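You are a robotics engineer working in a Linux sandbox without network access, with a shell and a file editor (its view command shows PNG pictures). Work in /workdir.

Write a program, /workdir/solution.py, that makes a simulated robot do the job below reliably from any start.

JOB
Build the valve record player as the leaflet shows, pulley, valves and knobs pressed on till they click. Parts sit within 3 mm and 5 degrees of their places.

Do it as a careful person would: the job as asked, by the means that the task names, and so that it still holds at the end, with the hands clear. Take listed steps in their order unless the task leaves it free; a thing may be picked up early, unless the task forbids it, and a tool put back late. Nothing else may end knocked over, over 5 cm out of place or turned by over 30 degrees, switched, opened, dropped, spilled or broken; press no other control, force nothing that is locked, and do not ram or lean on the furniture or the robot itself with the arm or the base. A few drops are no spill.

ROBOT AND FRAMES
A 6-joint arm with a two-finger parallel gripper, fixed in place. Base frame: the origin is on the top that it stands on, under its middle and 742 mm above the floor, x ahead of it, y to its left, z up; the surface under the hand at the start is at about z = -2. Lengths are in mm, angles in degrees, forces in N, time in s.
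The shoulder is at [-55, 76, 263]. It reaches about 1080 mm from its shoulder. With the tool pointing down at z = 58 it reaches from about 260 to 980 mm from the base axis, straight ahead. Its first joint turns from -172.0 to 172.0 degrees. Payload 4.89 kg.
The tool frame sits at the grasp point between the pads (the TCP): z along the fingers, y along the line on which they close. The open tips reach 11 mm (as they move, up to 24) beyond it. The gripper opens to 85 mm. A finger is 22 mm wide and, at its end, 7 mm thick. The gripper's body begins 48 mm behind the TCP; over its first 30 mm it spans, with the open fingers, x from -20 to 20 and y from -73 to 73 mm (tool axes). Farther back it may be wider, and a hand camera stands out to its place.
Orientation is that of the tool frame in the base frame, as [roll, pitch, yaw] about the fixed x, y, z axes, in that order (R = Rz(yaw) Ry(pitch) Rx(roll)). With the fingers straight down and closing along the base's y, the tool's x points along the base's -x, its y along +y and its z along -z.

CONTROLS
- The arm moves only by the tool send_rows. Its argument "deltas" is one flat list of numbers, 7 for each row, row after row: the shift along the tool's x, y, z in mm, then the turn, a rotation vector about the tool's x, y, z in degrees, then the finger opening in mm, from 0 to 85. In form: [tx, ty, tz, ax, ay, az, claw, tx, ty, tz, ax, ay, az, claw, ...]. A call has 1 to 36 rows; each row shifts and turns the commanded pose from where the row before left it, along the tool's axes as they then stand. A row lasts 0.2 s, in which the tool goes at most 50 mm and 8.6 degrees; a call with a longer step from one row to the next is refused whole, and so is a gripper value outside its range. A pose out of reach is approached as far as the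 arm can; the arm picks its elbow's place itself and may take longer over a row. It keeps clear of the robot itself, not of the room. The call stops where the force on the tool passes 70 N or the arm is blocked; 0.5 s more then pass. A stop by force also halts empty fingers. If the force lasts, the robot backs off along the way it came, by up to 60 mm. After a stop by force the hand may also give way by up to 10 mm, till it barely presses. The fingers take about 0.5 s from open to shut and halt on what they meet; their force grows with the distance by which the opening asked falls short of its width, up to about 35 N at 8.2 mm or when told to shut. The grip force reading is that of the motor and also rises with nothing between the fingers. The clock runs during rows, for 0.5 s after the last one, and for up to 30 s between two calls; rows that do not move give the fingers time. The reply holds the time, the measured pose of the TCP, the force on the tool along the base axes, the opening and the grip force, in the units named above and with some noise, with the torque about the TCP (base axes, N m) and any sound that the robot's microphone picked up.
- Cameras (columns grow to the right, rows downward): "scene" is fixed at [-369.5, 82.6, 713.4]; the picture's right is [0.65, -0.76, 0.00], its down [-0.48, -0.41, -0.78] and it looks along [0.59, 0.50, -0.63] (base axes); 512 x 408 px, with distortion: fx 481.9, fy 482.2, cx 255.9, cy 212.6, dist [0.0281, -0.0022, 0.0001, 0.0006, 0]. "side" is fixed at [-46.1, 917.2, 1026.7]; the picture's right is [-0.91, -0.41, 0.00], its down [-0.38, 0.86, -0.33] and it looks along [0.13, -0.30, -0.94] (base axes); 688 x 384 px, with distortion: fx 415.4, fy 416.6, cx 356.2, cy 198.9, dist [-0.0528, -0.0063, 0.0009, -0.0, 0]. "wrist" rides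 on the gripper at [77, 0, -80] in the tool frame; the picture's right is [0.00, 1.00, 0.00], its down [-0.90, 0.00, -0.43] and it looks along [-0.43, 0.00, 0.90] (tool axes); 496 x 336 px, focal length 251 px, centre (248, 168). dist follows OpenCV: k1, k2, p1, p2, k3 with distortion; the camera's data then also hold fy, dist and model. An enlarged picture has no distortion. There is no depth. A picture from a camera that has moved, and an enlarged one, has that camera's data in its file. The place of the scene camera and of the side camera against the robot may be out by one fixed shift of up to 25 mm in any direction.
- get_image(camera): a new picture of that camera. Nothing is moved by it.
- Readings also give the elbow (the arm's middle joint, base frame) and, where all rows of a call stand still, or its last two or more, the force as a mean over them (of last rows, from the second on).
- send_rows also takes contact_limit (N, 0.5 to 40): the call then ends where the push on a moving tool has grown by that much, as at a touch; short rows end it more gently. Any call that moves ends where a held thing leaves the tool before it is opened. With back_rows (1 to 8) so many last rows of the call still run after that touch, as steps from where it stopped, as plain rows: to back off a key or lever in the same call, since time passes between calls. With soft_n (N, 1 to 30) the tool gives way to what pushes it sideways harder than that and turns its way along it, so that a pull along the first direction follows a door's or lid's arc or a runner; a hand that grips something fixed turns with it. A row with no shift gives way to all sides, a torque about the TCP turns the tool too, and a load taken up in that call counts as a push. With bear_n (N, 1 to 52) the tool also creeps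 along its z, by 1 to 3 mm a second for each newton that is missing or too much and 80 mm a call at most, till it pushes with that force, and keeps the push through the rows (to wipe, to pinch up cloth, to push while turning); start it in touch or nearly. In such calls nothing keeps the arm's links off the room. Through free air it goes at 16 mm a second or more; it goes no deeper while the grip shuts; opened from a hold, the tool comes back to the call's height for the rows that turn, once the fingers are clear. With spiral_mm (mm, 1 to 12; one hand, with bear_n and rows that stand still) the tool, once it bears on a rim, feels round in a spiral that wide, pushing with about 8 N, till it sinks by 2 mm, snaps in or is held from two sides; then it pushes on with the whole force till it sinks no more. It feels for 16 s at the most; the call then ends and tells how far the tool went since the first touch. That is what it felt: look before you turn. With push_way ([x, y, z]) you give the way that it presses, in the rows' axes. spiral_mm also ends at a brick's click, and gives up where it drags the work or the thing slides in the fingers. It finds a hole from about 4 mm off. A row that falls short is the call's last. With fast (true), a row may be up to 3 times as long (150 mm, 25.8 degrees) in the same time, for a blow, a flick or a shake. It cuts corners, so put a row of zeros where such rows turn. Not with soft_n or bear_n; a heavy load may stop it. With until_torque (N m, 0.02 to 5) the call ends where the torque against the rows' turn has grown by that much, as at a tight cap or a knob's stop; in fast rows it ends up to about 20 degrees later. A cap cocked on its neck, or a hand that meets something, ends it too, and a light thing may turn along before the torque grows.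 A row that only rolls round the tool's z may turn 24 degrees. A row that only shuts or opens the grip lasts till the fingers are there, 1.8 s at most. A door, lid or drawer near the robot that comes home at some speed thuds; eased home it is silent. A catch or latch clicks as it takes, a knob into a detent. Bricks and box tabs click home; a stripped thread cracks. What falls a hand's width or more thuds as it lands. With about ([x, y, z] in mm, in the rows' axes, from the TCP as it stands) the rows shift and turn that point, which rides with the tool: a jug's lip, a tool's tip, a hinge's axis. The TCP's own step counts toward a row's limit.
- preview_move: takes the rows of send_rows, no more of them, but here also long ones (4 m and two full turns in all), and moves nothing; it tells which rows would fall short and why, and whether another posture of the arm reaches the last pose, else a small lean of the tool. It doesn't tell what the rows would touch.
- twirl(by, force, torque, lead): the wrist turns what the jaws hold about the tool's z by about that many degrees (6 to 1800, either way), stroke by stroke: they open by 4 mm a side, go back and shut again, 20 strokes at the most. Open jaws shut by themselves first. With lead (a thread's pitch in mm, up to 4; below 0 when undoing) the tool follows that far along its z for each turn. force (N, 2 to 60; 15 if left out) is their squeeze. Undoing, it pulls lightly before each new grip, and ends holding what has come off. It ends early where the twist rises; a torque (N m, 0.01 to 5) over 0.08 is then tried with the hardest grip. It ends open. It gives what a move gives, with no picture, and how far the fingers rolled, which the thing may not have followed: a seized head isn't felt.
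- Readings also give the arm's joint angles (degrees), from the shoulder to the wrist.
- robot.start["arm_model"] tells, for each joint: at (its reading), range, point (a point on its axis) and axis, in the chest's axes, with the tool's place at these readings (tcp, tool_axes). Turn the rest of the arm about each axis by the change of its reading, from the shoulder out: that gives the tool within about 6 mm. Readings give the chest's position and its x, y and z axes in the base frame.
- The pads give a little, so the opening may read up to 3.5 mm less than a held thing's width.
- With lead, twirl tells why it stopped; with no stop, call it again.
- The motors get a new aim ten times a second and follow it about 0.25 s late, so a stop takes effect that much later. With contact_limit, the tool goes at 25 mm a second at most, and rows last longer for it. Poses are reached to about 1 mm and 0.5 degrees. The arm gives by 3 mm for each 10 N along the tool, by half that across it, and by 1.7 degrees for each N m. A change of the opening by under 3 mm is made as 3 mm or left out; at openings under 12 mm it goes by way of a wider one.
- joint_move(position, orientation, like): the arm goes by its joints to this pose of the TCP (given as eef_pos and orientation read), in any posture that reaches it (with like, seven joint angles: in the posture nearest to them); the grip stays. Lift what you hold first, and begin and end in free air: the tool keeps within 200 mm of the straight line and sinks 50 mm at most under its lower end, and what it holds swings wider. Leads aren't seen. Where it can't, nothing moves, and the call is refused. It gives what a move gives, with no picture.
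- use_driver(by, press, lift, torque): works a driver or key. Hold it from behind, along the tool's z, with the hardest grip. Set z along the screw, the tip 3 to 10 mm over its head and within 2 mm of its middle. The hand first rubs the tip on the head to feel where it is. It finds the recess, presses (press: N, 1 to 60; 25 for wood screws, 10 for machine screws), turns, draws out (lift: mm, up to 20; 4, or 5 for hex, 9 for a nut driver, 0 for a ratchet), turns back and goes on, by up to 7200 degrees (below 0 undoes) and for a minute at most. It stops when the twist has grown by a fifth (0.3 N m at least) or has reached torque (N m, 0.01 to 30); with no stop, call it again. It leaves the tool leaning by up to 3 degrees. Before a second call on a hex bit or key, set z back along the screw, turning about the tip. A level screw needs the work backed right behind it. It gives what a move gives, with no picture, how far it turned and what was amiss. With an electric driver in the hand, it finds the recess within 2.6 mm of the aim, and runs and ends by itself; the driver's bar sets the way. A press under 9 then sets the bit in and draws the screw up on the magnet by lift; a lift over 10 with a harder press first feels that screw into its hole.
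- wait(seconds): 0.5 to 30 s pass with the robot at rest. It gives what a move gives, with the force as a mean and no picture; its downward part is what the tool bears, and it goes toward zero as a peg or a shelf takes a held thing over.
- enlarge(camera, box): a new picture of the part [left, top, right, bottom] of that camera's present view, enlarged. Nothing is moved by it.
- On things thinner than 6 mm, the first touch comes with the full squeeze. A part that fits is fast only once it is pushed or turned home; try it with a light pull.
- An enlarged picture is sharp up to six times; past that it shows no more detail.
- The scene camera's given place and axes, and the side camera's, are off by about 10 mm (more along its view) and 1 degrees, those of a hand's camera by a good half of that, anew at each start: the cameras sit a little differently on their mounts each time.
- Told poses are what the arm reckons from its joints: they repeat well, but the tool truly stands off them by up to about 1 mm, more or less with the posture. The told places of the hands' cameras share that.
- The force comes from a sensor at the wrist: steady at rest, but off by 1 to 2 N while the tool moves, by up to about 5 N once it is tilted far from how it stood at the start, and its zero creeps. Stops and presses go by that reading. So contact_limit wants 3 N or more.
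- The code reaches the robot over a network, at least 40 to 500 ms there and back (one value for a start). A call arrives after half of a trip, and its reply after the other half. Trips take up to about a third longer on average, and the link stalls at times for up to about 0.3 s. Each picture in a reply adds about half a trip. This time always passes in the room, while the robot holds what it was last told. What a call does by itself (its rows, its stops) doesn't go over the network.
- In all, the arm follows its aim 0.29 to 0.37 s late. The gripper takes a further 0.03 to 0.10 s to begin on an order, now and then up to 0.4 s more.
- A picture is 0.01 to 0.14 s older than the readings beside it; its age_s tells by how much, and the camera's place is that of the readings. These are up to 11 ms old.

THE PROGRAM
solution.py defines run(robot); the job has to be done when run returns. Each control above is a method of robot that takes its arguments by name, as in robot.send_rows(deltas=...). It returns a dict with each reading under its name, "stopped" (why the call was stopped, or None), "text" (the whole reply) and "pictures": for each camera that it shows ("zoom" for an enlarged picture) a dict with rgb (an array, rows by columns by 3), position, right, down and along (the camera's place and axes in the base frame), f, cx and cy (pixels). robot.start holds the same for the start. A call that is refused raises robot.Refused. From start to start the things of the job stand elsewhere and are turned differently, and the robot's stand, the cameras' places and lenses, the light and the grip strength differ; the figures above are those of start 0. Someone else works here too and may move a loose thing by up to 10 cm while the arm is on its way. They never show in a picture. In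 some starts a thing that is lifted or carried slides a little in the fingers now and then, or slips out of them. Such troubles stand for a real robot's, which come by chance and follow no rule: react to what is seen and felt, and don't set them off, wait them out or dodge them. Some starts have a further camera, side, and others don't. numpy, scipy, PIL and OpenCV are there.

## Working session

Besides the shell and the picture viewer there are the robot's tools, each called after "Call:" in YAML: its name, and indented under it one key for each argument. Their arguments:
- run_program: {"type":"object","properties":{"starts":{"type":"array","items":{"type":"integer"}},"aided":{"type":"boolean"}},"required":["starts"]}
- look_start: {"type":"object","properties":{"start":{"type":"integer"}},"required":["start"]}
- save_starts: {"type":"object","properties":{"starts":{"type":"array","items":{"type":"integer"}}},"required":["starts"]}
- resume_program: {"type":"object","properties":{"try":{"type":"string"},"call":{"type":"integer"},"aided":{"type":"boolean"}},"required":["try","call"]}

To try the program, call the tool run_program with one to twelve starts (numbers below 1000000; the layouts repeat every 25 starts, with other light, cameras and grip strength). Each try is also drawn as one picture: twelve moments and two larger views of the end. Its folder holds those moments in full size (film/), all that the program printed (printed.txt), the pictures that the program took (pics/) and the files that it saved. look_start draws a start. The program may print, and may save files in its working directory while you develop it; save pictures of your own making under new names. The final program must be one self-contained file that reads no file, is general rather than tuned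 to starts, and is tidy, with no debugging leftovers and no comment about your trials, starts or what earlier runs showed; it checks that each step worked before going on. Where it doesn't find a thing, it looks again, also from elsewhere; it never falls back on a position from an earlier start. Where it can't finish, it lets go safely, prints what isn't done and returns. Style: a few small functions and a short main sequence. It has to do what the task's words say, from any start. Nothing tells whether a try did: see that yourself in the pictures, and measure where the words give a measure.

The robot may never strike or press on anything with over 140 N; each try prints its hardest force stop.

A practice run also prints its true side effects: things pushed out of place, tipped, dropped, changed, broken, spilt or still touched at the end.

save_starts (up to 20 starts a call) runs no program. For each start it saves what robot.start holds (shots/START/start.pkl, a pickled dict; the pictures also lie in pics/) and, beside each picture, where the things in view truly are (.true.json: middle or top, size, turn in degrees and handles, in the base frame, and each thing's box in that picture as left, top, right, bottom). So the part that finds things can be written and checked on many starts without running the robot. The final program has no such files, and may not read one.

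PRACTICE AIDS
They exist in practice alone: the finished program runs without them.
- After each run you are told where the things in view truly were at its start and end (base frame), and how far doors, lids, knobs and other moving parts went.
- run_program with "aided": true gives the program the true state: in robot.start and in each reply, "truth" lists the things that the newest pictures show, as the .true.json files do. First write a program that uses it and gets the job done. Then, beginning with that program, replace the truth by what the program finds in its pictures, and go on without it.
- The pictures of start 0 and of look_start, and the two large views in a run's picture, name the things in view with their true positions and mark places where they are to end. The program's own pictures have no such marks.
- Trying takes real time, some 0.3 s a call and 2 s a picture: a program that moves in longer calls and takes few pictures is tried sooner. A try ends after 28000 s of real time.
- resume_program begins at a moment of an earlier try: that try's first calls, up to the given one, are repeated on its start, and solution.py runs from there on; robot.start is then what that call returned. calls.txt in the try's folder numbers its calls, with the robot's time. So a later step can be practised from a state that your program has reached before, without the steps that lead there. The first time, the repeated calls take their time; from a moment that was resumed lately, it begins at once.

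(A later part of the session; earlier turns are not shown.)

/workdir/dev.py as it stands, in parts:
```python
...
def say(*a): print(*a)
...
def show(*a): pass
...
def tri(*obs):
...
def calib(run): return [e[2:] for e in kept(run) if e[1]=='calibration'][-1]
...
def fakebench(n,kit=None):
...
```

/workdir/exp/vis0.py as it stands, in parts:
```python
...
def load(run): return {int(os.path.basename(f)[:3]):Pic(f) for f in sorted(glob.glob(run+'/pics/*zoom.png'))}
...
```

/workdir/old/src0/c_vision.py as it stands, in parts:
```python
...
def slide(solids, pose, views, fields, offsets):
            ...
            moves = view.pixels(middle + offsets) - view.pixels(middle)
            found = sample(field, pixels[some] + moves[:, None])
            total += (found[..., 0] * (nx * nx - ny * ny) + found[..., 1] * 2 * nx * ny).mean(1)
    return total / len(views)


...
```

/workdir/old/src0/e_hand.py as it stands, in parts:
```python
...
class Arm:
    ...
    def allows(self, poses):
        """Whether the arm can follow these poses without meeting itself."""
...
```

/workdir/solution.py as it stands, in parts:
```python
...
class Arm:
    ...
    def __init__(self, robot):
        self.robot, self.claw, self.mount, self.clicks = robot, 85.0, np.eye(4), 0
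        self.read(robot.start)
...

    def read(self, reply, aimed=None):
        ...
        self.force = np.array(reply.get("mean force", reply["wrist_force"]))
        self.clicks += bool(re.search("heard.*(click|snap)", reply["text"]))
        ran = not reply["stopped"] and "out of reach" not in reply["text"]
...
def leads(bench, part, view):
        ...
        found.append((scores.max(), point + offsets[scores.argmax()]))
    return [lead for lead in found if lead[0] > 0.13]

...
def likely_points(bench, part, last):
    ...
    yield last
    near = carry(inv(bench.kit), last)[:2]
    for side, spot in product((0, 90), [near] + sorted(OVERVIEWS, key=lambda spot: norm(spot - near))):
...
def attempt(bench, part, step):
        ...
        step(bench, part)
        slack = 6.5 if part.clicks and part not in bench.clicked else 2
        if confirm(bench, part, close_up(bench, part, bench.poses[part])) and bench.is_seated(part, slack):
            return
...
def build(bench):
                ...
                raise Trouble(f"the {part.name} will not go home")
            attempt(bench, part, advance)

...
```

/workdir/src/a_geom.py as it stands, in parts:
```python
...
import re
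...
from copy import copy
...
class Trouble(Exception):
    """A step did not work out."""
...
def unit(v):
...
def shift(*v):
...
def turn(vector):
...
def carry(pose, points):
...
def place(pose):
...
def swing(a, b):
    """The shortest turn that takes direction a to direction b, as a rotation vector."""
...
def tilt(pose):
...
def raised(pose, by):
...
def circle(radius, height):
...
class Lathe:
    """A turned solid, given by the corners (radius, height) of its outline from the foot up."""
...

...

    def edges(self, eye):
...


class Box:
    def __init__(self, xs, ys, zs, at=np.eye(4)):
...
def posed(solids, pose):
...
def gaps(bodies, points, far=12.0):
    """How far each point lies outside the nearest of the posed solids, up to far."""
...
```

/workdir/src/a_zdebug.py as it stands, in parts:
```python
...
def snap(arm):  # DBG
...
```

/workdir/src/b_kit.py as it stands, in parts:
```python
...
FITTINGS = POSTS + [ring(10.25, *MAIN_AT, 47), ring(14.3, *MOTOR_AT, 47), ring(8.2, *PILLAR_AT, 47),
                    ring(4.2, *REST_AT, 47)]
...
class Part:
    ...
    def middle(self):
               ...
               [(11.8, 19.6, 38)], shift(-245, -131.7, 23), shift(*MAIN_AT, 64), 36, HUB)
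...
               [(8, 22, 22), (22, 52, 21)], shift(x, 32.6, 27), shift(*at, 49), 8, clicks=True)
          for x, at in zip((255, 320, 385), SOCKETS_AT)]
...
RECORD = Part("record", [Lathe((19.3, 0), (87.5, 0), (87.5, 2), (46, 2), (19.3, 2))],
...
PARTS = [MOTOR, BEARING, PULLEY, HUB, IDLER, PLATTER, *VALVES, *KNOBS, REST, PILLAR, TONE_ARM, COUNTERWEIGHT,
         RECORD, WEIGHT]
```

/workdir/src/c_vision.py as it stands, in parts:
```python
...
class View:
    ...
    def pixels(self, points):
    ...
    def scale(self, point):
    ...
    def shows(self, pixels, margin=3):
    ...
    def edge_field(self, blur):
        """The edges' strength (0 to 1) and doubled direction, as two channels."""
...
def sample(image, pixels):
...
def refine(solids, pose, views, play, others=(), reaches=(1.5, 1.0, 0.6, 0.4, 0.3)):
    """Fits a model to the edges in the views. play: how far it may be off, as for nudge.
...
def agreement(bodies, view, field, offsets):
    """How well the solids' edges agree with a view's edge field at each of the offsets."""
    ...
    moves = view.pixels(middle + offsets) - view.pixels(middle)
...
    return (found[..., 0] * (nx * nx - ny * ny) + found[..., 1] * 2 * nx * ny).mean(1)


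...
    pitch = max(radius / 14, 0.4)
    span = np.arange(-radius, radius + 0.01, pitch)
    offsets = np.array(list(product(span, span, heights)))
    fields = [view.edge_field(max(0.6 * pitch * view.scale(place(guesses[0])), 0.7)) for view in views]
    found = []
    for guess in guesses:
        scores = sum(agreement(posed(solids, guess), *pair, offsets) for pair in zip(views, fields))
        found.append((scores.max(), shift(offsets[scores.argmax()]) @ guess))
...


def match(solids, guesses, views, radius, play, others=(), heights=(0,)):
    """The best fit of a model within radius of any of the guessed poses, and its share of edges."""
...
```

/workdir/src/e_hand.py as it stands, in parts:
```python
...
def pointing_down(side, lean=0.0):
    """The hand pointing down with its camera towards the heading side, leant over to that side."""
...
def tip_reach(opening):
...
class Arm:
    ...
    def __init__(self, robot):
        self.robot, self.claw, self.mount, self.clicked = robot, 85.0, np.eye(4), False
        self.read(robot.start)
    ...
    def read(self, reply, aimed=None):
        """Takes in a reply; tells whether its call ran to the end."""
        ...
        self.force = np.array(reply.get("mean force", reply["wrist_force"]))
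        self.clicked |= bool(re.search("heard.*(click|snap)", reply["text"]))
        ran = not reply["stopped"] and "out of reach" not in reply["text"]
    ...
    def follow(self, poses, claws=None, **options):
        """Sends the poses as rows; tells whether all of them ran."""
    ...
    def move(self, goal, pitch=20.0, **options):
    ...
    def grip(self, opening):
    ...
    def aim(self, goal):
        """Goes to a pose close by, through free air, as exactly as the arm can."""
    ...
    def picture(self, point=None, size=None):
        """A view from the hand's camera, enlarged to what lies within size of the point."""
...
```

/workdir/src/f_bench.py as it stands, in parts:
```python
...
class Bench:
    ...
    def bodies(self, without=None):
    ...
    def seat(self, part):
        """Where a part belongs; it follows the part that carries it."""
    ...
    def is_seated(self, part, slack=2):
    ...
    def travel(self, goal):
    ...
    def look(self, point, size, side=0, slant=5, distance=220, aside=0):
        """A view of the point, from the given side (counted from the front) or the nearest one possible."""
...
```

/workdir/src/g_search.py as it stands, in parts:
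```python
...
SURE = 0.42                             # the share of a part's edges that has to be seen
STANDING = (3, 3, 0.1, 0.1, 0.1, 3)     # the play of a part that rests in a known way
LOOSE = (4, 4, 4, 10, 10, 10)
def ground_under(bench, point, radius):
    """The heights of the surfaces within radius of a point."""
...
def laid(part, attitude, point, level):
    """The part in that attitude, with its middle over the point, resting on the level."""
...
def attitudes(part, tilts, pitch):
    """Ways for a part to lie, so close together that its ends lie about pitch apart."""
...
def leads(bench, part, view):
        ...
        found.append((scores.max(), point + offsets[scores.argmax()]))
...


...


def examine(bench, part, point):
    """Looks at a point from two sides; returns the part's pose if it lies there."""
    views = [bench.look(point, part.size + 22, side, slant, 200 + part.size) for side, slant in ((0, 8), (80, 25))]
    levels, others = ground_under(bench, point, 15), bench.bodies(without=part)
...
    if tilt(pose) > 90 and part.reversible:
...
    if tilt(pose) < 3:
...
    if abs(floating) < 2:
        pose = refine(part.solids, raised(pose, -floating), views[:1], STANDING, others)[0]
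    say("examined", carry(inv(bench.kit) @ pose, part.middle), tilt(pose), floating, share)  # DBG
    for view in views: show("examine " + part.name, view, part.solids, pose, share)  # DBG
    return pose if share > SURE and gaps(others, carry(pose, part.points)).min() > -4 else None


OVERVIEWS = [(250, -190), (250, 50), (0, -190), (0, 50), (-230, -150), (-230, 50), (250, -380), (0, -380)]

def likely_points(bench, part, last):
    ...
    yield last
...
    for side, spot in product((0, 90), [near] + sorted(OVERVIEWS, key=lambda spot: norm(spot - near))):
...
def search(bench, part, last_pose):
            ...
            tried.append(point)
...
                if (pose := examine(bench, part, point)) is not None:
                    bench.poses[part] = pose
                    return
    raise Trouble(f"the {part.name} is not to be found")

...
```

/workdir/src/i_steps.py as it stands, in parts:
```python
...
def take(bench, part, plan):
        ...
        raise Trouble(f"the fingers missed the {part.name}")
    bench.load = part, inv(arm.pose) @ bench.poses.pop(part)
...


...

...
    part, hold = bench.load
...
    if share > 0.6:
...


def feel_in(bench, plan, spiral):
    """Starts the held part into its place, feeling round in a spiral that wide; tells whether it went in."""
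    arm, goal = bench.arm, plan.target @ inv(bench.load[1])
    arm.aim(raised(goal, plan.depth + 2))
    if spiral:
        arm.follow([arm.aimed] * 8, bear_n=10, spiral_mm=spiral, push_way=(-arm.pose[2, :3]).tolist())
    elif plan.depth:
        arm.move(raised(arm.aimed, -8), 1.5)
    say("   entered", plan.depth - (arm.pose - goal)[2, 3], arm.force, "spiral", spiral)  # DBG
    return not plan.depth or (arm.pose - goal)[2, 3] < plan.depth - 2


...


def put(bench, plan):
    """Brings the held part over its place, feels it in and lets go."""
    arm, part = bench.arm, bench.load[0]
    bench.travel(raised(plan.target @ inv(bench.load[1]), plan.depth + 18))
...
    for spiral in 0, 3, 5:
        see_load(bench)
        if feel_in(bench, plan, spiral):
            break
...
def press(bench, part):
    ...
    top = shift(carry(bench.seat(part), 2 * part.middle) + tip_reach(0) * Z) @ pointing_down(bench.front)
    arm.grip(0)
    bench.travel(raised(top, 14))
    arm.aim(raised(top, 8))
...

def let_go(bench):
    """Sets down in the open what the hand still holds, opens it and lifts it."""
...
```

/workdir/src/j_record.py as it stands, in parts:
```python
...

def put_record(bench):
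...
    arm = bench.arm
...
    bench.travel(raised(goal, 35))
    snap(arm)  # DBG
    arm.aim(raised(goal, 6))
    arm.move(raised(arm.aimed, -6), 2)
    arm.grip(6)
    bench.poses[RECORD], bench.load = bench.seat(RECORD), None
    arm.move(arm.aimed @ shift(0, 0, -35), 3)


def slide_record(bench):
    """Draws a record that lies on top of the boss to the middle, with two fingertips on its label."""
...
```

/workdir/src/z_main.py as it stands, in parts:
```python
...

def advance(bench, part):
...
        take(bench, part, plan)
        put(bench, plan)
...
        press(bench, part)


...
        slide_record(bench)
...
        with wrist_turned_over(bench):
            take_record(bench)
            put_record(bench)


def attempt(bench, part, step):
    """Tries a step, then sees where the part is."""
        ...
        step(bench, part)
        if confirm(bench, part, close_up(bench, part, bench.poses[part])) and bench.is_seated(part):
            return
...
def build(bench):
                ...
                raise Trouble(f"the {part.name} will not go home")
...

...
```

```bash
cd /workdir && grep -c "touches" src/j_record.py; grep -c "class Ball" src/a_geom.py; python3 - <<'E'
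def sub(f,a,b):
    s=open(f).read(); assert s.count(a)==1,(f,a,s.count(a)); open(f,'w').write(s.replace(a,b))
def cut(f,a,b,new):
    s=open(f).read(); i=s.index(a); j=s.index(b,i) if b else len(s); open(f,'w').write(s[:i]+new+s[j:])
cut('src/j_record.py','def put_record','def slide_record','''def put_record(bench):
    """Lowers the hole over the platter's boss, far side first, and slips the lower finger out."""
    arm = bench.arm
    goal = tipped(bench.seat(RECORD) @ turn(-55 * Z), 82, 4.2) @ inv(bench.load[1])
    bench.travel(raised(goal, 35))
    snap(arm)  # DBG
    arm.aim(raised(goal, 6))
    arm.move(raised(arm.aimed, -6), 2)
    arm.grip(6)
    bench.poses[RECORD], bench.load = bench.seat(RECORD), None
    arm.move(arm.aimed @ shift(0, 0, -35), 3)


''')
sub('src/j_record.py','''    snap(arm)  # DBG
    arm.grip(0)
    snap(arm)  # DBG
    bench.load = RECORD, inv(RIM @ PINCH)
''','''    arm.grip(0)
    if arm.opening < 1:
        raise Trouble("the fingers missed the record")
    bench.load = RECORD, inv(RIM @ shift(3, 0, 0) @ PINCH)  # the pinch pushes it away by the play on its peg
''')
sub('src/a_geom.py','class Box:','''class Ball(Lathe):
    def __init__(self, radius, at):
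        angles = np.radians(np.arange(-89.9, 90, 22.47))
        super().__init__(*radius * np.c_[np.cos(angles), np.sin(angles)], at=at)

    def edges(self, eye):
        radius, facing = self.r.max(), turn(swing(Z, unit(eye)))
        height = min(radius ** 2 / norm(eye), radius)
        yield [carry(facing, vectors) for vectors in circle(np.sqrt(radius ** 2 - height ** 2), height)]


class Box:''')
cut('src/b_kit.py','VALVES = [','               [(8, 22, 22)','''VALVES = [Part("radio valve", [Lathe((3, 0), (4, 1), (4, 8), (11, 8), (11, 22), (10.4, 22), (10.4, 51.3)),
                               Ball(10.4, shift(0, 0, 51.5))],
''')
cut('src/c_vision.py','def match(',None,'''def ranked(solids, guesses, views, radius, heights):
    """The guessed poses, each shifted by up to radius to where it agrees best with the views; the best first."""
    pitch = max(radius / 14, 0.4)
    span = np.arange(-radius, radius + 0.01, pitch)
    offsets = np.array(list(product(span, span, heights)))
    fields = [view.edge_field(max(0.6 * pitch * view.scale(place(guesses[0])), 0.7)) for view in views]
    found = []
    for guess in guesses:
        scores = sum(agreement(posed(solids, guess), *pair, offsets) for pair in zip(views, fields))
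        found.append((scores.max(), shift(offsets[scores.argmax()]) @ guess))
    return [pose for _, pose in sorted(found, key=lambda item: -item[0])]


def match(solids, guesses, views, radius, play, others=(), heights=(0,)):
    """The best fit of a model within radius of any of the guessed poses, and its share of edges."""
    reaches = np.geomspace(max(radius / 5.6, 1), 0.3, 5 if radius < 14 else 8)
    poses = ranked(solids, guesses, views, radius, heights)[:8]
    return max((refine(solids, pose, views, play, others, reaches) for pose in poses), key=lambda fit: fit[1])
''')
sub('src/c_vision.py','''    found = sample(field, pixels[some] + moves[:, None])
''','''    moved = pixels[some] + moves[:, None]
    found = sample(field, moved) * view.shows(moved)[..., None]
''')
f='src/g_search.py'
sub(f,'''    return [lead for lead in found if lead[0] > 0.13]''','''    return [(score, point) for score, point in found if score > 0.13 and view.shows(view.pixels(point), 0.4 * span)]''')
cut(f,'def examine','OVERVIEWS =','''def turned(part, pose, vector):
    """The pose, turned about the part's middle and axes."""
    return pose @ shift(part.middle) @ turn(vector) @ shift(-part.middle)


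def examine(bench, part, point):
    """Looks at a point from two sides; returns the part's pose if it lies there."""
    views = [bench.look(point, part.size + 22, side, slant, 200 + part.size) for side, slant in ((0, 8), (80, 25))]
    levels, others = ground_under(bench, point, 15), bench.bodies(without=part)
    homes = [pose for pose in (bench.kit @ part.home, bench.seat(part)) if norm((carry(pose, part.middle) - point)[:2]) < 30]
    guesses = [laid(part, attitude, point, levels[0]) for attitude in attitudes(part, (0, 25, 48, 68, 86, 125, 180), 6)]
    guesses += [raised(pose, height) for pose in homes for height in np.arange(0, part.depth + 3, 8)]
    guesses = ranked(part.solids, guesses, views, 18, np.r_[levels, levels + 4] - levels[0])[:7]
    steps = np.array([0, -1, 1]) * min(180 / part.size, 6.5)
    guesses = [turned(part, pose, vector) for pose in guesses
               for vector in product(steps, steps, steps if part.period >= 180 else [0])]
    pose, share = match(part.solids, guesses, views, 7, LOOSE, others, (0, -2, 2, -4))
    if tilt(pose) > 90 and part.reversible:
        pose = turned(part, pose, 180 * X)
    if tilt(pose) < 3:
        pose = turned(part, pose, swing(Z, pose[2, :3]))
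    floating = min(carry(pose, part.points)[:, 2].min() - np.r_[levels, [home[2, 3] for home in homes]], key=abs)
    if abs(floating) < 2:
        pose = refine(part.solids, raised(pose, -floating), views[:1], STANDING, others)[0]
    say("examined", carry(inv(bench.kit) @ pose, part.middle), tilt(pose), floating, share)  # DBG
    for view in views: show("examine " + part.name, view, part.solids, pose, share)  # DBG
    return pose if share > SURE and gaps(others, carry(pose, part.points)).min() > -4 else None


''')
sub(f,'''            if (pose := examine(bench, part, point)) is not None:
                bench.poses[part] = pose
                return
''','''            with suppress(Trouble):
                if (pose := examine(bench, part, point)) is not None:
                    bench.poses[part] = pose
                    return
''')
sub(f,'near = carry(inv(bench.kit), last)[:2]','near = np.clip(carry(inv(bench.kit), last)[:2], (-230, -380), (280, 60))')
sub('src/a_geom.py','import contextmanager','import contextmanager, suppress')
f='src/i_steps.py'
sub(f,'''    bench.load = part, inv(arm.pose) @ bench.poses.pop(part)
''','''    bench.load = part, inv(arm.pose) @ bench.poses.pop(part)
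    bench.clicked.discard(part)
''')
cut(f,'def feel_in','def let_go','''def see_target(bench, plan):
    """Measures a place on the plinth anew from just above it, as the arm's errors differ with its posture."""
    part, hold = bench.load
    view = bench.arm.picture(carry(plan.target, plan.depth * Z), 25)
    kit, share = refine(FITTINGS, bench.kit, [view], (1, 1, 0.01, 1e-3, 1e-3, 1e-3), posed(part.solids, bench.arm.pose @ hold))
    say("   target", place(kit - bench.kit), share)  # DBG
    if share > 0.6:
        plan.target = shift(place(kit - bench.kit)) @ plan.target


def feel_in(bench, plan, spiral):
    """Starts the held part into its place, feeling round in a spiral that wide; tells whether it went in."""
    arm, goal = bench.arm, plan.target @ inv(bench.load[1])
    arm.aim(raised(goal, plan.depth + 2))
    if spiral:
        arm.follow([arm.aimed] * 8, bear_n=10, spiral_mm=spiral, push_way=(-arm.pose[2, :3]).tolist())
    elif plan.depth:
        arm.move(raised(arm.aimed, -8), 1.5)
    say("   entered", plan.depth - (arm.pose - goal)[2, 3], arm.force, "spiral", spiral)  # DBG
    return not plan.depth or (arm.pose - goal)[2, 3] < plan.depth - 2


def bear_down(arm, goal, most):
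    """Pushes down, harder step by step, till there is a click, the force is reached or the goal is passed."""
    for _ in range(16):
        if not arm.clicked and arm.force[2] < most and (arm.pose - goal)[2, 3] > -1.8:
            arm.move(raised(arm.aimed, -3))
    say("   pressed", int(arm.clicked), most, arm.force, (arm.pose - goal)[:3, 3])  # DBG


def put(bench, plan):
    """Brings the held part over its place, feels it in and lets go."""
    arm, part = bench.arm, bench.load[0]
    bench.travel(raised(plan.target @ inv(bench.load[1]), plan.depth + 18))
    above, arm.clicked = arm.aimed, False
    if plan.depth and not part.carrier:
        see_target(bench, plan)
    for spiral in 0, 3, 5:
        see_load(bench)
        if feel_in(bench, plan, spiral):
            break
        arm.move(above)
    else:
        raise Trouble(f"the {part.name} does not go in")
    goal = plan.target @ inv(bench.load[1])
    arm.move(raised(arm.aimed, plan.short - 0.7 - (arm.aimed - goal)[2, 3]), 3, contact_limit=25)
    say("   left", (arm.pose - goal)[:3, 3], arm.force)  # DBG
    if plan.depth and part.clicks:
        bear_down(arm, goal, 25)
    arm.move(arm.pose)
    arm.grip(plan.width + RELEASE)
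    bench.poses[part], bench.load = plan.target, None
    arm.move(raised(arm.aimed, 2 * part.middle[2] + 10))
    if arm.clicked:
        bench.clicked.add(part)


def press(bench, part):
    """Presses on the part's top with the shut fingertips; a dwindling stir first sets it upright."""
    arm = bench.arm
    top = shift(carry(bench.seat(part), 2 * part.middle) + tip_reach(0) * Z) @ pointing_down(bench.front)
    arm.grip(0)
    bench.travel(raised(top, 14))
    arm.aim(raised(top, 8))
    arm.clicked = False
    arm.move(raised(arm.aimed, -12), 1, contact_limit=4)
    touch = raised(arm.pose, -1.5)
    arm.follow([shift(carry(turn(540 * t * Z), t * part.middle[2] / 5 * X)) @ touch for t in np.linspace(1, 0, 16)])
    bear_down(arm, top, 54)
    if arm.clicked or (arm.force[2] > 50 and (arm.pose - top)[2, 3] < -0.2):
        bench.clicked.add(part)
        bench.poses[part] = bench.seat(part)
    arm.move(raised(top, 25))
    arm.grip(40)


''')
f='src/e_hand.py'
sub(f,'self.mount, self.clicks = robot, 85.0, np.eye(4), 0','self.mount, self.clicked = robot, 85.0, np.eye(4), False')
sub(f,'self.clicks += bool','self.clicked |= bool')
f='src/z_main.py'
cut(f,'def advance','def attempt','''def advance(bench, part):
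    """Takes a part as far towards sitting in its place as one grip allows."""
    if not (part.clicks and bench.is_seated(part, 6.5)):
        plan = plan_seating(bench, part) or plan_laying_out(bench, part)
        take(bench, part, plan)
        put(bench, plan)
    if part.clicks and bench.is_seated(part, 6.5) and not is_done(bench, part):
        press(bench, part)


def advance_record(bench, part):
    if bench.is_seated(part, 21):
        slide_record(bench)
    elif confirm(bench, part, bench.look(place(bench.poses[part]), 95, 60, 20, 300)):
        with wrist_turned_over(bench):
            take_record(bench)
            put_record(bench)


''')
sub(f,'''        slack = 6.5 if part.clicks and part not in bench.clicked else 2
''','')
sub(f,'bench.is_seated(part, slack)','bench.is_seated(part)')
sub(f,'attempt(bench, part, advance)','attempt(bench, part, advance_record if part is RECORD else advance)')
E
cat > ed.py <<'E'
def sub(f,a,b):
    f='/workdir/src/'+f; s=open(f).read(); assert s.count(a)==1,(f,a,s.count(a)); open(f,'w').write(s.replace(a,b))
def cut(f,a,b,new):
    f='/workdir/src/'+f; s=open(f).read(); i=s.index(a); j=s.index(b,i) if b else len(s); open(f,'w').write(s[:i]+new+s[j:])
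E
cat > tex.py <<'E'
# re-run examine offline on the kept views: tex.py run [minshare]
from dev import *
import sys,re,dev
dev.say=lambda *a: print('   ',*[np.round(x,2) if not isinstance(x,str) else x for x in a],end=' ')
for run in sys.argv[2:]:
    V=views(run); kit,mount=calib(run); b=fakebench(int(run.split('start')[1]),kit); b.poses={}
    ns=[n for n in V if V[n].label.startswith('examine')][::2]
    for n in ns:
        if V[n].share<float(sys.argv[1]): continue
        part=[p for p in PARTS if p.name==V[n].label[8:]][0]; it=iter([V[n],V[n+1]]); b.look=lambda *a: next(it)
        point=tri(*[(v,np.array(v.rgb.shape[1::-1])/2) for v in (V[n],V[n+1])])
        if part in VALVES: part=min(VALVES,key=lambda p:norm(place(kit@p.seat)-point))
        t=time.time(); print(run[4:],n,part.name,'was %.2f'%V[n].share,end=''); examine(b,part,point); print('%.0fs'%(time.time()-t))
E
python3 tex.py 0.25 020_start10 020_start20 020_start9
```

```text
4
0
start10 29 main bearing was 0.30    examined [ 198.31 -244.55   10.56] 79.94 -1.31 0.75 7s
start10 32 main bearing was 0.29    examined [ 198.43 -244.32   10.59] 80.09 -1.73 0.76 7s
start10 41 main bearing was 0.31    examined [ 190.35 -240.61    7.72] 62.46 -5.6 0.25 7s
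start20 34 spindle hub was 0.70    examined [ 310.22 -251.71   33.5 ] 0.0 -0.46 0.7 11s
start20 39 arm pillar was 0.84    examined [216.39 141.73  40.5 ] 0.0 0.02 0.84 15s
start20 41 main bearing was 0.36    examined [ 259.52 -201.51   48.91] 89.3 0.13 0.31 7s
start20 46 main bearing was 0.66    examined [ 158.24 -265.1    13.  ] 0.0 -0.18 0.67 6s
start20 107 record was 0.84    examined [ 2.42 -2.74 84.57] 4.77 -0.87 0.86 5s
start9 27 arm pillar was 0.89    examined [194.66 163.24  11.1 ] 89.57 -0.43 0.89 7s
start9 34 main bearing was 0.70    examined [ 271.21 -241.6    10.56] 79.94 -1.24 0.7 5s
start9 39 arm pillar was 0.73    examined [  60.69 -304.19   11.01] 89.95 -0.39 0.72 7s
start9 66 radio valve was 0.66    examined [175.07  99.85  84.39] 3.85 4.26 0.75 9s
start9 69 radio valve was 0.59    examined [175.67  99.65  86.09] 3.79 5.97 0.71 7s
start9 72 radio valve was 0.62    examined [176.29  99.5   83.72] 5.25 3.59 0.7 8s
start9 77 radio valve was 0.55    examined [176.02  99.71  84.89] 4.65 4.8 0.75 11s
start9 80 radio valve was 0.71    examined [175.68  99.97  84.82] 0.0 4.82 0.72 7s
start9 87 radio valve was 0.64    examined [172.36  56.13  84.29] 0.0 4.29 0.82 8s
start9 90 radio valve was 0.58    examined [171.87  57.07  80.14] 4.48 0.48 0.8 7s
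start9 93 radio valve was 0.57    examined [171.98  56.82  80.14] 4.69 0.55 0.8 8s
start9 95 radio valve was 0.53    examined [171.87  56.31  80.14] 4.42 -0.16 0.79 8s
start9 102 radio valve was 0.46    examined [172.65  18.91  82.85] 8.12 2.75 0.79 7s
start9 105 radio valve was 0.46    examined [172.83  18.66  82.88] 8.52 2.78 0.85 7s
start9 108 radio valve was 0.48    examined [173.83  18.45  84.39] 7.77 4.27 0.81 7s
start9 112 radio valve was 0.26    examined [ -32.61 -292.2    23.19] 25.47 -4.08 0.38 8s
start9 115 radio valve was 0.64    examined [ -25.74 -288.13   23.57] 20.84 -4.44 0.48 8s
start9 124 control knob was 0.58    examined [174.17 -29.3   60.58] 0.0 2.58 0.77 3s
start9 151 record was 0.90    examined [ 2.16 -2.99 85.  ] 5.06 -1.51 0.91 4s
```

```bash
cd /workdir && ls && wc -l src/*.py && cat src/a_geom.py src/a_zdebug.py src/b_kit.py
```

```text
dev.py
ed.py
exp
lg.py
mont.py
mp.py
mq.py
old
ov.py
pics
res.py
runs
shots
solution.py
src
start0
t.py
tex.py
tr.py
v
  187 src/a_geom.py
   27 src/a_zdebug.py
  101 src/b_kit.py
  137 src/c_vision.py
   31 src/d_kitfind.py
  182 src/e_hand.py
  129 src/f_bench.py
  147 src/g_search.py
  106 src/h_plan.py
  138 src/i_steps.py
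   78 src/j_record.py
   76 src/z_main.py
 1339 total
"""Builds the valve record player in the leaflet's order.

The kit is described by simple solids. They are fitted to edges in the hand camera's pictures (to
find a part, to see how it sits in the fingers, to find its seat and to check the result), and they
are the obstacles when a grip or a viewpoint is chosen. Poses are 4 x 4 matrices in the base frame,
lengths are in mm and angles in degrees.
"""
import re
from contextlib import contextmanager, suppress
from copy import copy
from dataclasses import dataclass
from functools import cached_property, lru_cache
from itertools import product

import cv2
import numpy as np
from numpy.linalg import inv, norm
from scipy.optimize import least_squares
from scipy.spatial.transform import Rotation

X, Y, Z = np.eye(3)


class Trouble(Exception):
    """A step did not work out."""


# ---------------------------------------------------------------- poses

def unit(v):
    return v / np.maximum(norm(v, axis=-1, keepdims=True), 1e-9)


def shift(*v):
    pose = np.eye(4)
    pose[:3, 3] = np.ravel(v)
    return pose


def turn(vector):
    pose = np.eye(4)
    pose[:3, :3] = cv2.Rodrigues(np.radians(np.asarray(vector, float)))[0]
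    return pose


def turn_of(pose):
    return Rotation.from_matrix(pose[:3, :3]).as_rotvec(degrees=True)


def carry(pose, points):
    return np.asarray(points, float) @ pose[:3, :3].T + pose[:3, 3]


def place(pose):
    return pose[:3, 3]


def heading(v):
    return np.degrees(np.arctan2(v[1], v[0]))


def wrap(angle):
    return (angle + 180) % 360 - 180


def swing(a, b):
    """The shortest turn that takes direction a to direction b, as a rotation vector."""
    axis = np.cross(a, b)
    return unit(axis if norm(axis) > 1e-6 else Y) * np.degrees(np.arctan2(norm(axis), a @ b))


def tilt(pose):
    return norm(swing(pose[:3, 2], Z))


def raised(pose, by):
    return shift(0, 0, by) @ pose


def nudge(pose, step):
    """The pose, shifted by step[:3] and turned about its own origin by step[3:], in base axes."""
    return shift(place(pose) + step[:3]) @ turn(step[3:6]) @ shift(-place(pose)) @ pose


# ---------------------------------------------------------------- solids

def line(a, b):
    count = int(np.clip(norm(b - a) / 1.2, 2, 200))
    along = (np.arange(count)[:, None] + 0.5) / count
    return a + along * (b - a), np.tile(unit(b - a), (count, 1))


def circle(radius, height):
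    a = np.linspace(0, 2 * np.pi, 12 * int(np.clip(radius / 3 + 0.5, 1, 14)), endpoint=False)
    return np.c_[radius * np.cos(a), radius * np.sin(a), height + 0 * a], np.c_[-np.sin(a), np.cos(a), 0 * a]


class Lathe:
    """A turned solid, given by the corners (radius, height) of its outline from the foot up."""

    def __init__(self, *outline, at=np.eye(4)):
        self.r, self.z = np.array(outline, float).T
        self.at = at
        self.low = np.array([-self.r.max(), -self.r.max(), self.z[0]])
        self.high = np.array([self.r.max(), self.r.max(), self.z[-1]])

    def gap(self, p):
        z = p[..., 2]
        radius = np.interp(np.clip(z, self.z[0] + 1e-3, self.z[-1] - 1e-3), self.z, self.r)
        return np.maximum(np.hypot(p[..., 0], p[..., 1]) - radius, np.maximum(self.z[0] - z, z - self.z[-1]))

    def edges(self, eye):
        for r, z in zip(self.r, self.z):
            yield circle(r, z)
        for r0, z0, r1, z1 in zip(self.r, self.z, self.r[1:], self.z[1:]):
            if z1 - z0 > 2:
                cosine = (r0 + (eye[2] - z0) * (r1 - r0) / (z1 - z0)) / max(np.hypot(*eye[:2]), 1e-6)
                for side in (-1, 1) if abs(cosine) < 1 else ():
                    a = np.arctan2(eye[1], eye[0]) + side * np.arccos(cosine)
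                    out = np.array([np.cos(a), np.sin(a), 0])
                    yield line(r0 * out + z0 * Z, r1 * out + z1 * Z)


class Ball(Lathe):
    def __init__(self, radius, at):
        angles = np.radians(np.arange(-89.9, 90, 22.47))
        super().__init__(*radius * np.c_[np.cos(angles), np.sin(angles)], at=at)

    def edges(self, eye):
        radius, facing = self.r.max(), turn(swing(Z, unit(eye)))
        height = min(radius ** 2 / norm(eye), radius)
        yield [carry(facing, vectors) for vectors in circle(np.sqrt(radius ** 2 - height ** 2), height)]


class Box:
    def __init__(self, xs, ys, zs, at=np.eye(4)):
        self.low, self.high = np.sort(np.array([xs, ys, zs], float)).T
        self.at = at

    def gap(self, p):
        return np.maximum(self.low - p, p - self.high).max(-1)

    def edges(self, eye):
        for corner in product((0, 1), repeat=3):
            start = np.where(corner, self.high, self.low)
            for axis in np.eye(3)[np.equal(corner, 0)]:
                yield line(start, start + axis * (self.high - self.low))


def posed(solids, pose):
    return [(solid, pose @ solid.at) for solid in solids]


@lru_cache(None)
def skin(*solids):
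    """Points all over the solids' surfaces."""
    found = []
    for solid in solids:
        if isinstance(solid, Box):
            counts = np.minimum((solid.high - solid.low) // 4 + 2, 8).astype(int)
            points = np.array(list(product(*map(np.linspace, solid.low, solid.high, counts))))
            points = points[solid.gap(points) > -0.01]
        else:
            between = np.arange(solid.z[0] + 4.1, solid.z[-1], 8)
            rings = zip(np.r_[solid.r, np.interp(between, solid.z, solid.r)], np.r_[solid.z, between])
            points = np.concatenate([circle(r, z)[0][::3] for r, z in rings])
        found.append(carry(solid.at, points))
    return np.concatenate(found)


def gaps(bodies, points, far=12.0):
    """How far each point lies outside the nearest of the posed solids, up to far."""
    flat = points.reshape(-1, 3)
    result = np.full(len(flat), far)
    corners = np.array(list(product(*zip(flat.min(0), flat.max(0)))))
    for solid, pose in bodies:
        back = inv(pose)
        hull = carry(back, corners)
        if (hull.min(0) < solid.high + far).all() and (hull.max(0) > solid.low - far).all():
            result = np.minimum(result, solid.gap(carry(back, flat)))
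    return result.reshape(points.shape[:-1])


def in_sight(points, eye, bodies):
    depths = np.r_[0.4, 0.8, 1.3, 2, 3, 4.5, 6:30:2, 30:130:4]
    rays = points[:, None] + depths[:, None] * unit(eye - points)[:, None]
    return gaps(bodies, rays, 0.0).min(1) > -0.04


import pickle as _pickle, time as _time  # DBG
np.set_printoptions(suppress=True, precision=2, linewidth=200)  # DBG
_STATE = dict(t=0.0, n=0, t0=_time.time())  # DBG
def say(*a):  # DBG
    with open("log.txt", "a") as f: print("%6.1f" % _STATE["t"], *[round(float(x), 2) if isinstance(x, (float, np.floating)) else x for x in a], file=f)  # DBG
def keep(*a):  # DBG
    with open("keep.pkl", "ab") as f: _pickle.dump((_STATE["t"],) + a, f)  # DBG
def log_reply(arm, reply):  # DBG
    _STATE["t"] = reply["time_s"]; _STATE["arm"] = arm  # DBG
    known = ("time_s", "eef_pos", "orientation", "wrist_force", "torque", "opening", "gripper_force", "joint angles", "elbow", "chest", "mean force", "joints allow", "stopped")  # DBG
    extra = [l for l in reply["text"].split("\n") if not l.startswith(known)]  # DBG
    say("    .", place(arm.pose), arm.force, arm.opening, reply["gripper_force"], reply["stopped"] or "", *extra)  # DBG
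def show(label, view, solids, pose, share):  # DBG
    _STATE["n"] += 1; arm = _STATE["arm"]  # DBG
    im = np.clip(view.rgb, 0, 255).astype(np.uint8).copy()  # DBG
    if pose is not None:  # DBG
        for p in view.outline(posed(solids, pose))[1]: cv2.circle(im, tuple(np.round(p * 16).astype(int).tolist()), 10, (0, 255, 0), -1, cv2.LINE_AA, 4)  # DBG
    cv2.putText(im, "%d %s %.2f" % (_STATE["n"], label, share), (4, 326), 0, 0.8, (255, 255, 0), 2)  # DBG
    cv2.imwrite("o%03d.jpg" % _STATE["n"], im[..., ::-1])  # DBG
    keep("view", _STATE["n"], label, view.rgb.astype(np.uint8), view.told, view.pose, view.f, view.centre, arm.pose, arm.opening, pose, share)  # DBG
    say("  view", _STATE["n"], label, share, "real", round(_time.time() - _STATE["t0"]))  # DBG
def snap(arm):  # DBG
    r = arm.robot.get_image(camera="wrist"); show("wrist", View(r["pictures"]["wrist"], arm.mount), None, None, 0)  # DBG
    for t in r.get("truth", []):  # DBG
        if t["name"] == "vinyl single": say("   TRUE record", t["centre"], "in hand", carry(inv(arm.pose), t["centre"]))  # DBG


# ---------------------------------------------------------------- the kit
# Its frame: origin under the plinth's main bore, x towards the tray, y towards the leaflet.

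OAK, WALNUT, ORANGE, BLACK, SLATE = (150, 110, 62), (85, 48, 34), (215, 135, 50), (32, 28, 26), (72, 68, 66)


def ring(radius, *at):
    return Lathe((radius, 0), at=shift(at))


MAIN_AT, MOTOR_AT, STUD_AT, PILLAR_AT, REST_AT = (0, 0), (-88.4, 86.1), (-65.7, 77.9), (121.6, 67.3), (121.6, -27.7)
SOCKETS_AT = [(173.6, y) for y in (98.4, 56.4, 14.4)]
SHAFTS_AT = [(173.6, y) for y in (-29.6, -71.6)]

PLINTH = Box((-120.5, 199.5), (-97.5, 122.5), (0, 47))
POSTS = [Lathe((5, 0), (5, 14), (2.5, 14), (2.5, 25), (1.5, 26), at=shift(*STUD_AT, 47)),
         *(Lathe((12.6, 0), (12.6, 9), (4.2, 10), at=shift(*at, 47)) for at in SOCKETS_AT),
         *(Lathe((7, 0), (7, 2.8), (3, 2.8), (3, 13.5), (1.9, 14.6), at=shift(*at, 47)) for at in SHAFTS_AT)]
FITTINGS = POSTS + [ring(10.25, *MAIN_AT, 47), ring(14.3, *MOTOR_AT, 47), ring(8.2, *PILLAR_AT, 47),
                    ring(4.2, *REST_AT, 47)]
SLOTS = [ring(10.9, 255, -177.4, 35), ring(8.9, 255, 102.6, 35), ring(4.9, 385, -107.4, 35), ring(4.9, 320, 102.6, 35),
         *(ring(4.9, x, 32.6, 35) for x in (255, 320, 385))]
GROUND = [Box((-900, 900), (-900, 900), (-60, -2)), Box((-353, 430), (-223, 146.3), (-2, 7)),
          Box((228.3, 415.6), (-209, 134.7), (0, 35)), PLINTH]
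STANDS = [Lathe((45, 7), (45, 15), (30, 15), (30, 47), (17.6, 47), (17.6, 51), (15.5, 53), at=shift(-245.2, 56, 0)),
          Lathe((50, 7), (50, 23), at=shift(-245, -131.7, 0)),
          Box((-36, -5), (-182, -152), (7, 19)), Box((65, 75), (-182, -152), (7, 26))]
LEAFLETS = [Box((-155, 264), (0, 150), (0, 305), at=shift(0, 174, -2) @ turn(-30 * X)),
            Box((390, 820), (0, 150), (0, 310), at=shift(0, 148, -2) @ turn(-29 * X))]
FIXTURES = GROUND + POSTS + STANDS + LEAFLETS


@dataclass(eq=False)
class Part:
    name: str
    solids: list
    holds: list             # stretches of its axis that the fingers may take: from, to, width
    home: np.ndarray        # its pose as packed
    seat: np.ndarray        # its pose in the finished player
    depth: float            # the way from meeting its seat to being home
    carrier: object = None  # the part that it sits on
    clicks: bool = False
    period: int = 15        # turned about its axis by a multiple of this, it sits as well
    reversible: bool = False

    @cached_property
    def points(self):
        return skin(*self.solids)

    @cached_property
    def middle(self):
        return (self.points.min(0) + self.points.max(0)).round() / 2

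    @cached_property
    def size(self):
        return norm(self.points - self.middle, axis=1).max()


MOTOR = Part("drive motor", [Lathe((13, 0), (14, 1), (14, 32.7), (13, 33.7), (5, 33.7), (5, 37.7), (2, 37.7), (2, 48),
                                   (1, 49))],
             [(0, 33, 28)], shift(320, -177.4, 35), shift(*MOTOR_AT, 23), 24)
BEARING = Part("main bearing", [Lathe((4.3, 0), (9, 0), (10, 1), (10, 22), (14, 22), (14, 29.3), (13.3, 30), (4.3, 30))],
               [(22, 29.5, 28), (0, 22, 20)], shift(255, -177.4, 13), shift(*MAIN_AT, 25), 22)
PULLEY = Part("motor pulley", [Lathe((2.2, 0), (7.2, 0), (8, 0.8), (8, 11.2), (7.2, 12), (2.2, 12))],
              [(0, 11.5, 16)], shift(385, -177.4, 35), shift(*MOTOR_AT, 61), 11, MOTOR, clicks=True, reversible=True)
HUB = Part("spindle hub", [Lathe((2.7, 0), (4, 1.3), (4, 26), (25, 26), (25, 34.3), (24.3, 35), (3.6, 35), (3.6, 69.5),
                                 (2.1, 71))],
           [(35, 69.5, 7), (26, 34.5, 50), (0, 26, 8)], shift(385, -107.4, 9), shift(*MAIN_AT, 29), 26, BEARING)
IDLER = Part("idler wheel", [Lathe((2.7, 0), (14, 0), (15, 1), (15, 11), (14, 12), (8.8, 12), (2.7, 12))],
             [(0, 11.5, 30)], shift(255, -107.4, 35), shift(*STUD_AT, 61), 12, reversible=True)
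PLATTER = Part("platter", [Lathe((84, 0), (85, 1), (85, 11), (82, 12.6), (18.8, 12.6), (18.8, 19.6), (17.5, 21),
                                 (3.85, 21))],
               [(11.8, 19.6, 38)], shift(-245, -131.7, 23), shift(*MAIN_AT, 64), 36, HUB)
VALVES = [Part("radio valve", [Lathe((3, 0), (4, 1), (4, 8), (11, 8), (11, 22), (10.4, 22), (10.4, 51.3)),
                               Ball(10.4, shift(0, 0, 51.5))],
               [(8, 22, 22), (22, 52, 21)], shift(x, 32.6, 27), shift(*at, 49), 8, clicks=True)
          for x, at in zip((255, 320, 385), SOCKETS_AT)]
KNOBS = [Part("control knob", [Lathe((3.2, 0), (11, 0), (11, 13.7), (9.5, 16), (7.1, 16))],
              [(0, 13.5, 22)], shift(x, -37.4, 35), shift(*at, 50), 12, clicks=True)
         for x, at in zip((255, 320), SHAFTS_AT)]
PILLAR = Part("arm pillar", [Lathe((6.5, 0), (8, 1.5), (8, 20), (13, 20), (13, 49), (12, 50), (3, 50), (3, 65.8),
                                   (1.8, 67))],
              [(20, 49, 26)], shift(255, 102.6, 15), shift(*PILLAR_AT, 27), 20)
REST = Part("arm rest", [Lathe((3, 0), (4, 1), (4, 18), (7, 18), (7, 50)), Box((-9, 9), (-5, 5), (50, 54.3)),
                         Box((-9, -7), (-5, 5), (54.3, 64.5)), Box((7, 9), (-5, 5), (54.3, 64.5))],
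            [(50, 64.5, 18), (18, 50, 14)], shift(320, 102.6, 17), shift(*REST_AT, 29), 18, period=180)
TONE_ARM = Part("tone arm", [Lathe((12, 0), (12, 17.2), (3.25, 17.2)), Box((-40, -11), (-5.6, 5.6), (0, 5.6)),
                             Lathe((2.3, 5.6), (2.3, 19), at=shift(-31.7, 0, 0)), Box((129, 160), (-7.9, 7.9), (9, 14)),
                             Lathe((3.9, 11), (3.9, 129), at=shift(0, 0, 10.8) @ turn(90 * Y))],
                [(0, 17, 24)], shift(-20.3, -167.3, 19), shift(*PILLAR_AT, 77) @ turn(-90 * Z), 17, PILLAR, period=360)
COUNTERWEIGHT = Part("counterweight", [Lathe((2.8, 0), (11, 0), (11, 12.5), (10.5, 13), (2.8, 13))],
                     [(0, 12.5, 22)], shift(385, 102.6, 35), TONE_ARM.seat @ shift(-31.7, 0, 5.6), 13.5, TONE_ARM,
                     reversible=True)
RECORD = Part("record", [Lathe((19.3, 0), (87.5, 0), (87.5, 2), (46, 2), (19.3, 2))],
              [], shift(-245.2, 56, 47), shift(*MAIN_AT, 76.3), 8, PLATTER)
WEIGHT = Part("record weight", [Lathe((20, 0), (25.2, 0), (26, 0.8), (26, 19.1), (24.9, 20), (4, 20))],
              [(0, 19, 52)], shift(385, -37.4, 35), shift(*MAIN_AT, 78.3), 15, PLATTER)
PARTS = [MOTOR, BEARING, PULLEY, HUB, IDLER, PLATTER, *VALVES, *KNOBS, REST, PILLAR, TONE_ARM, COUNTERWEIGHT,
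         RECORD, WEIGHT]
```

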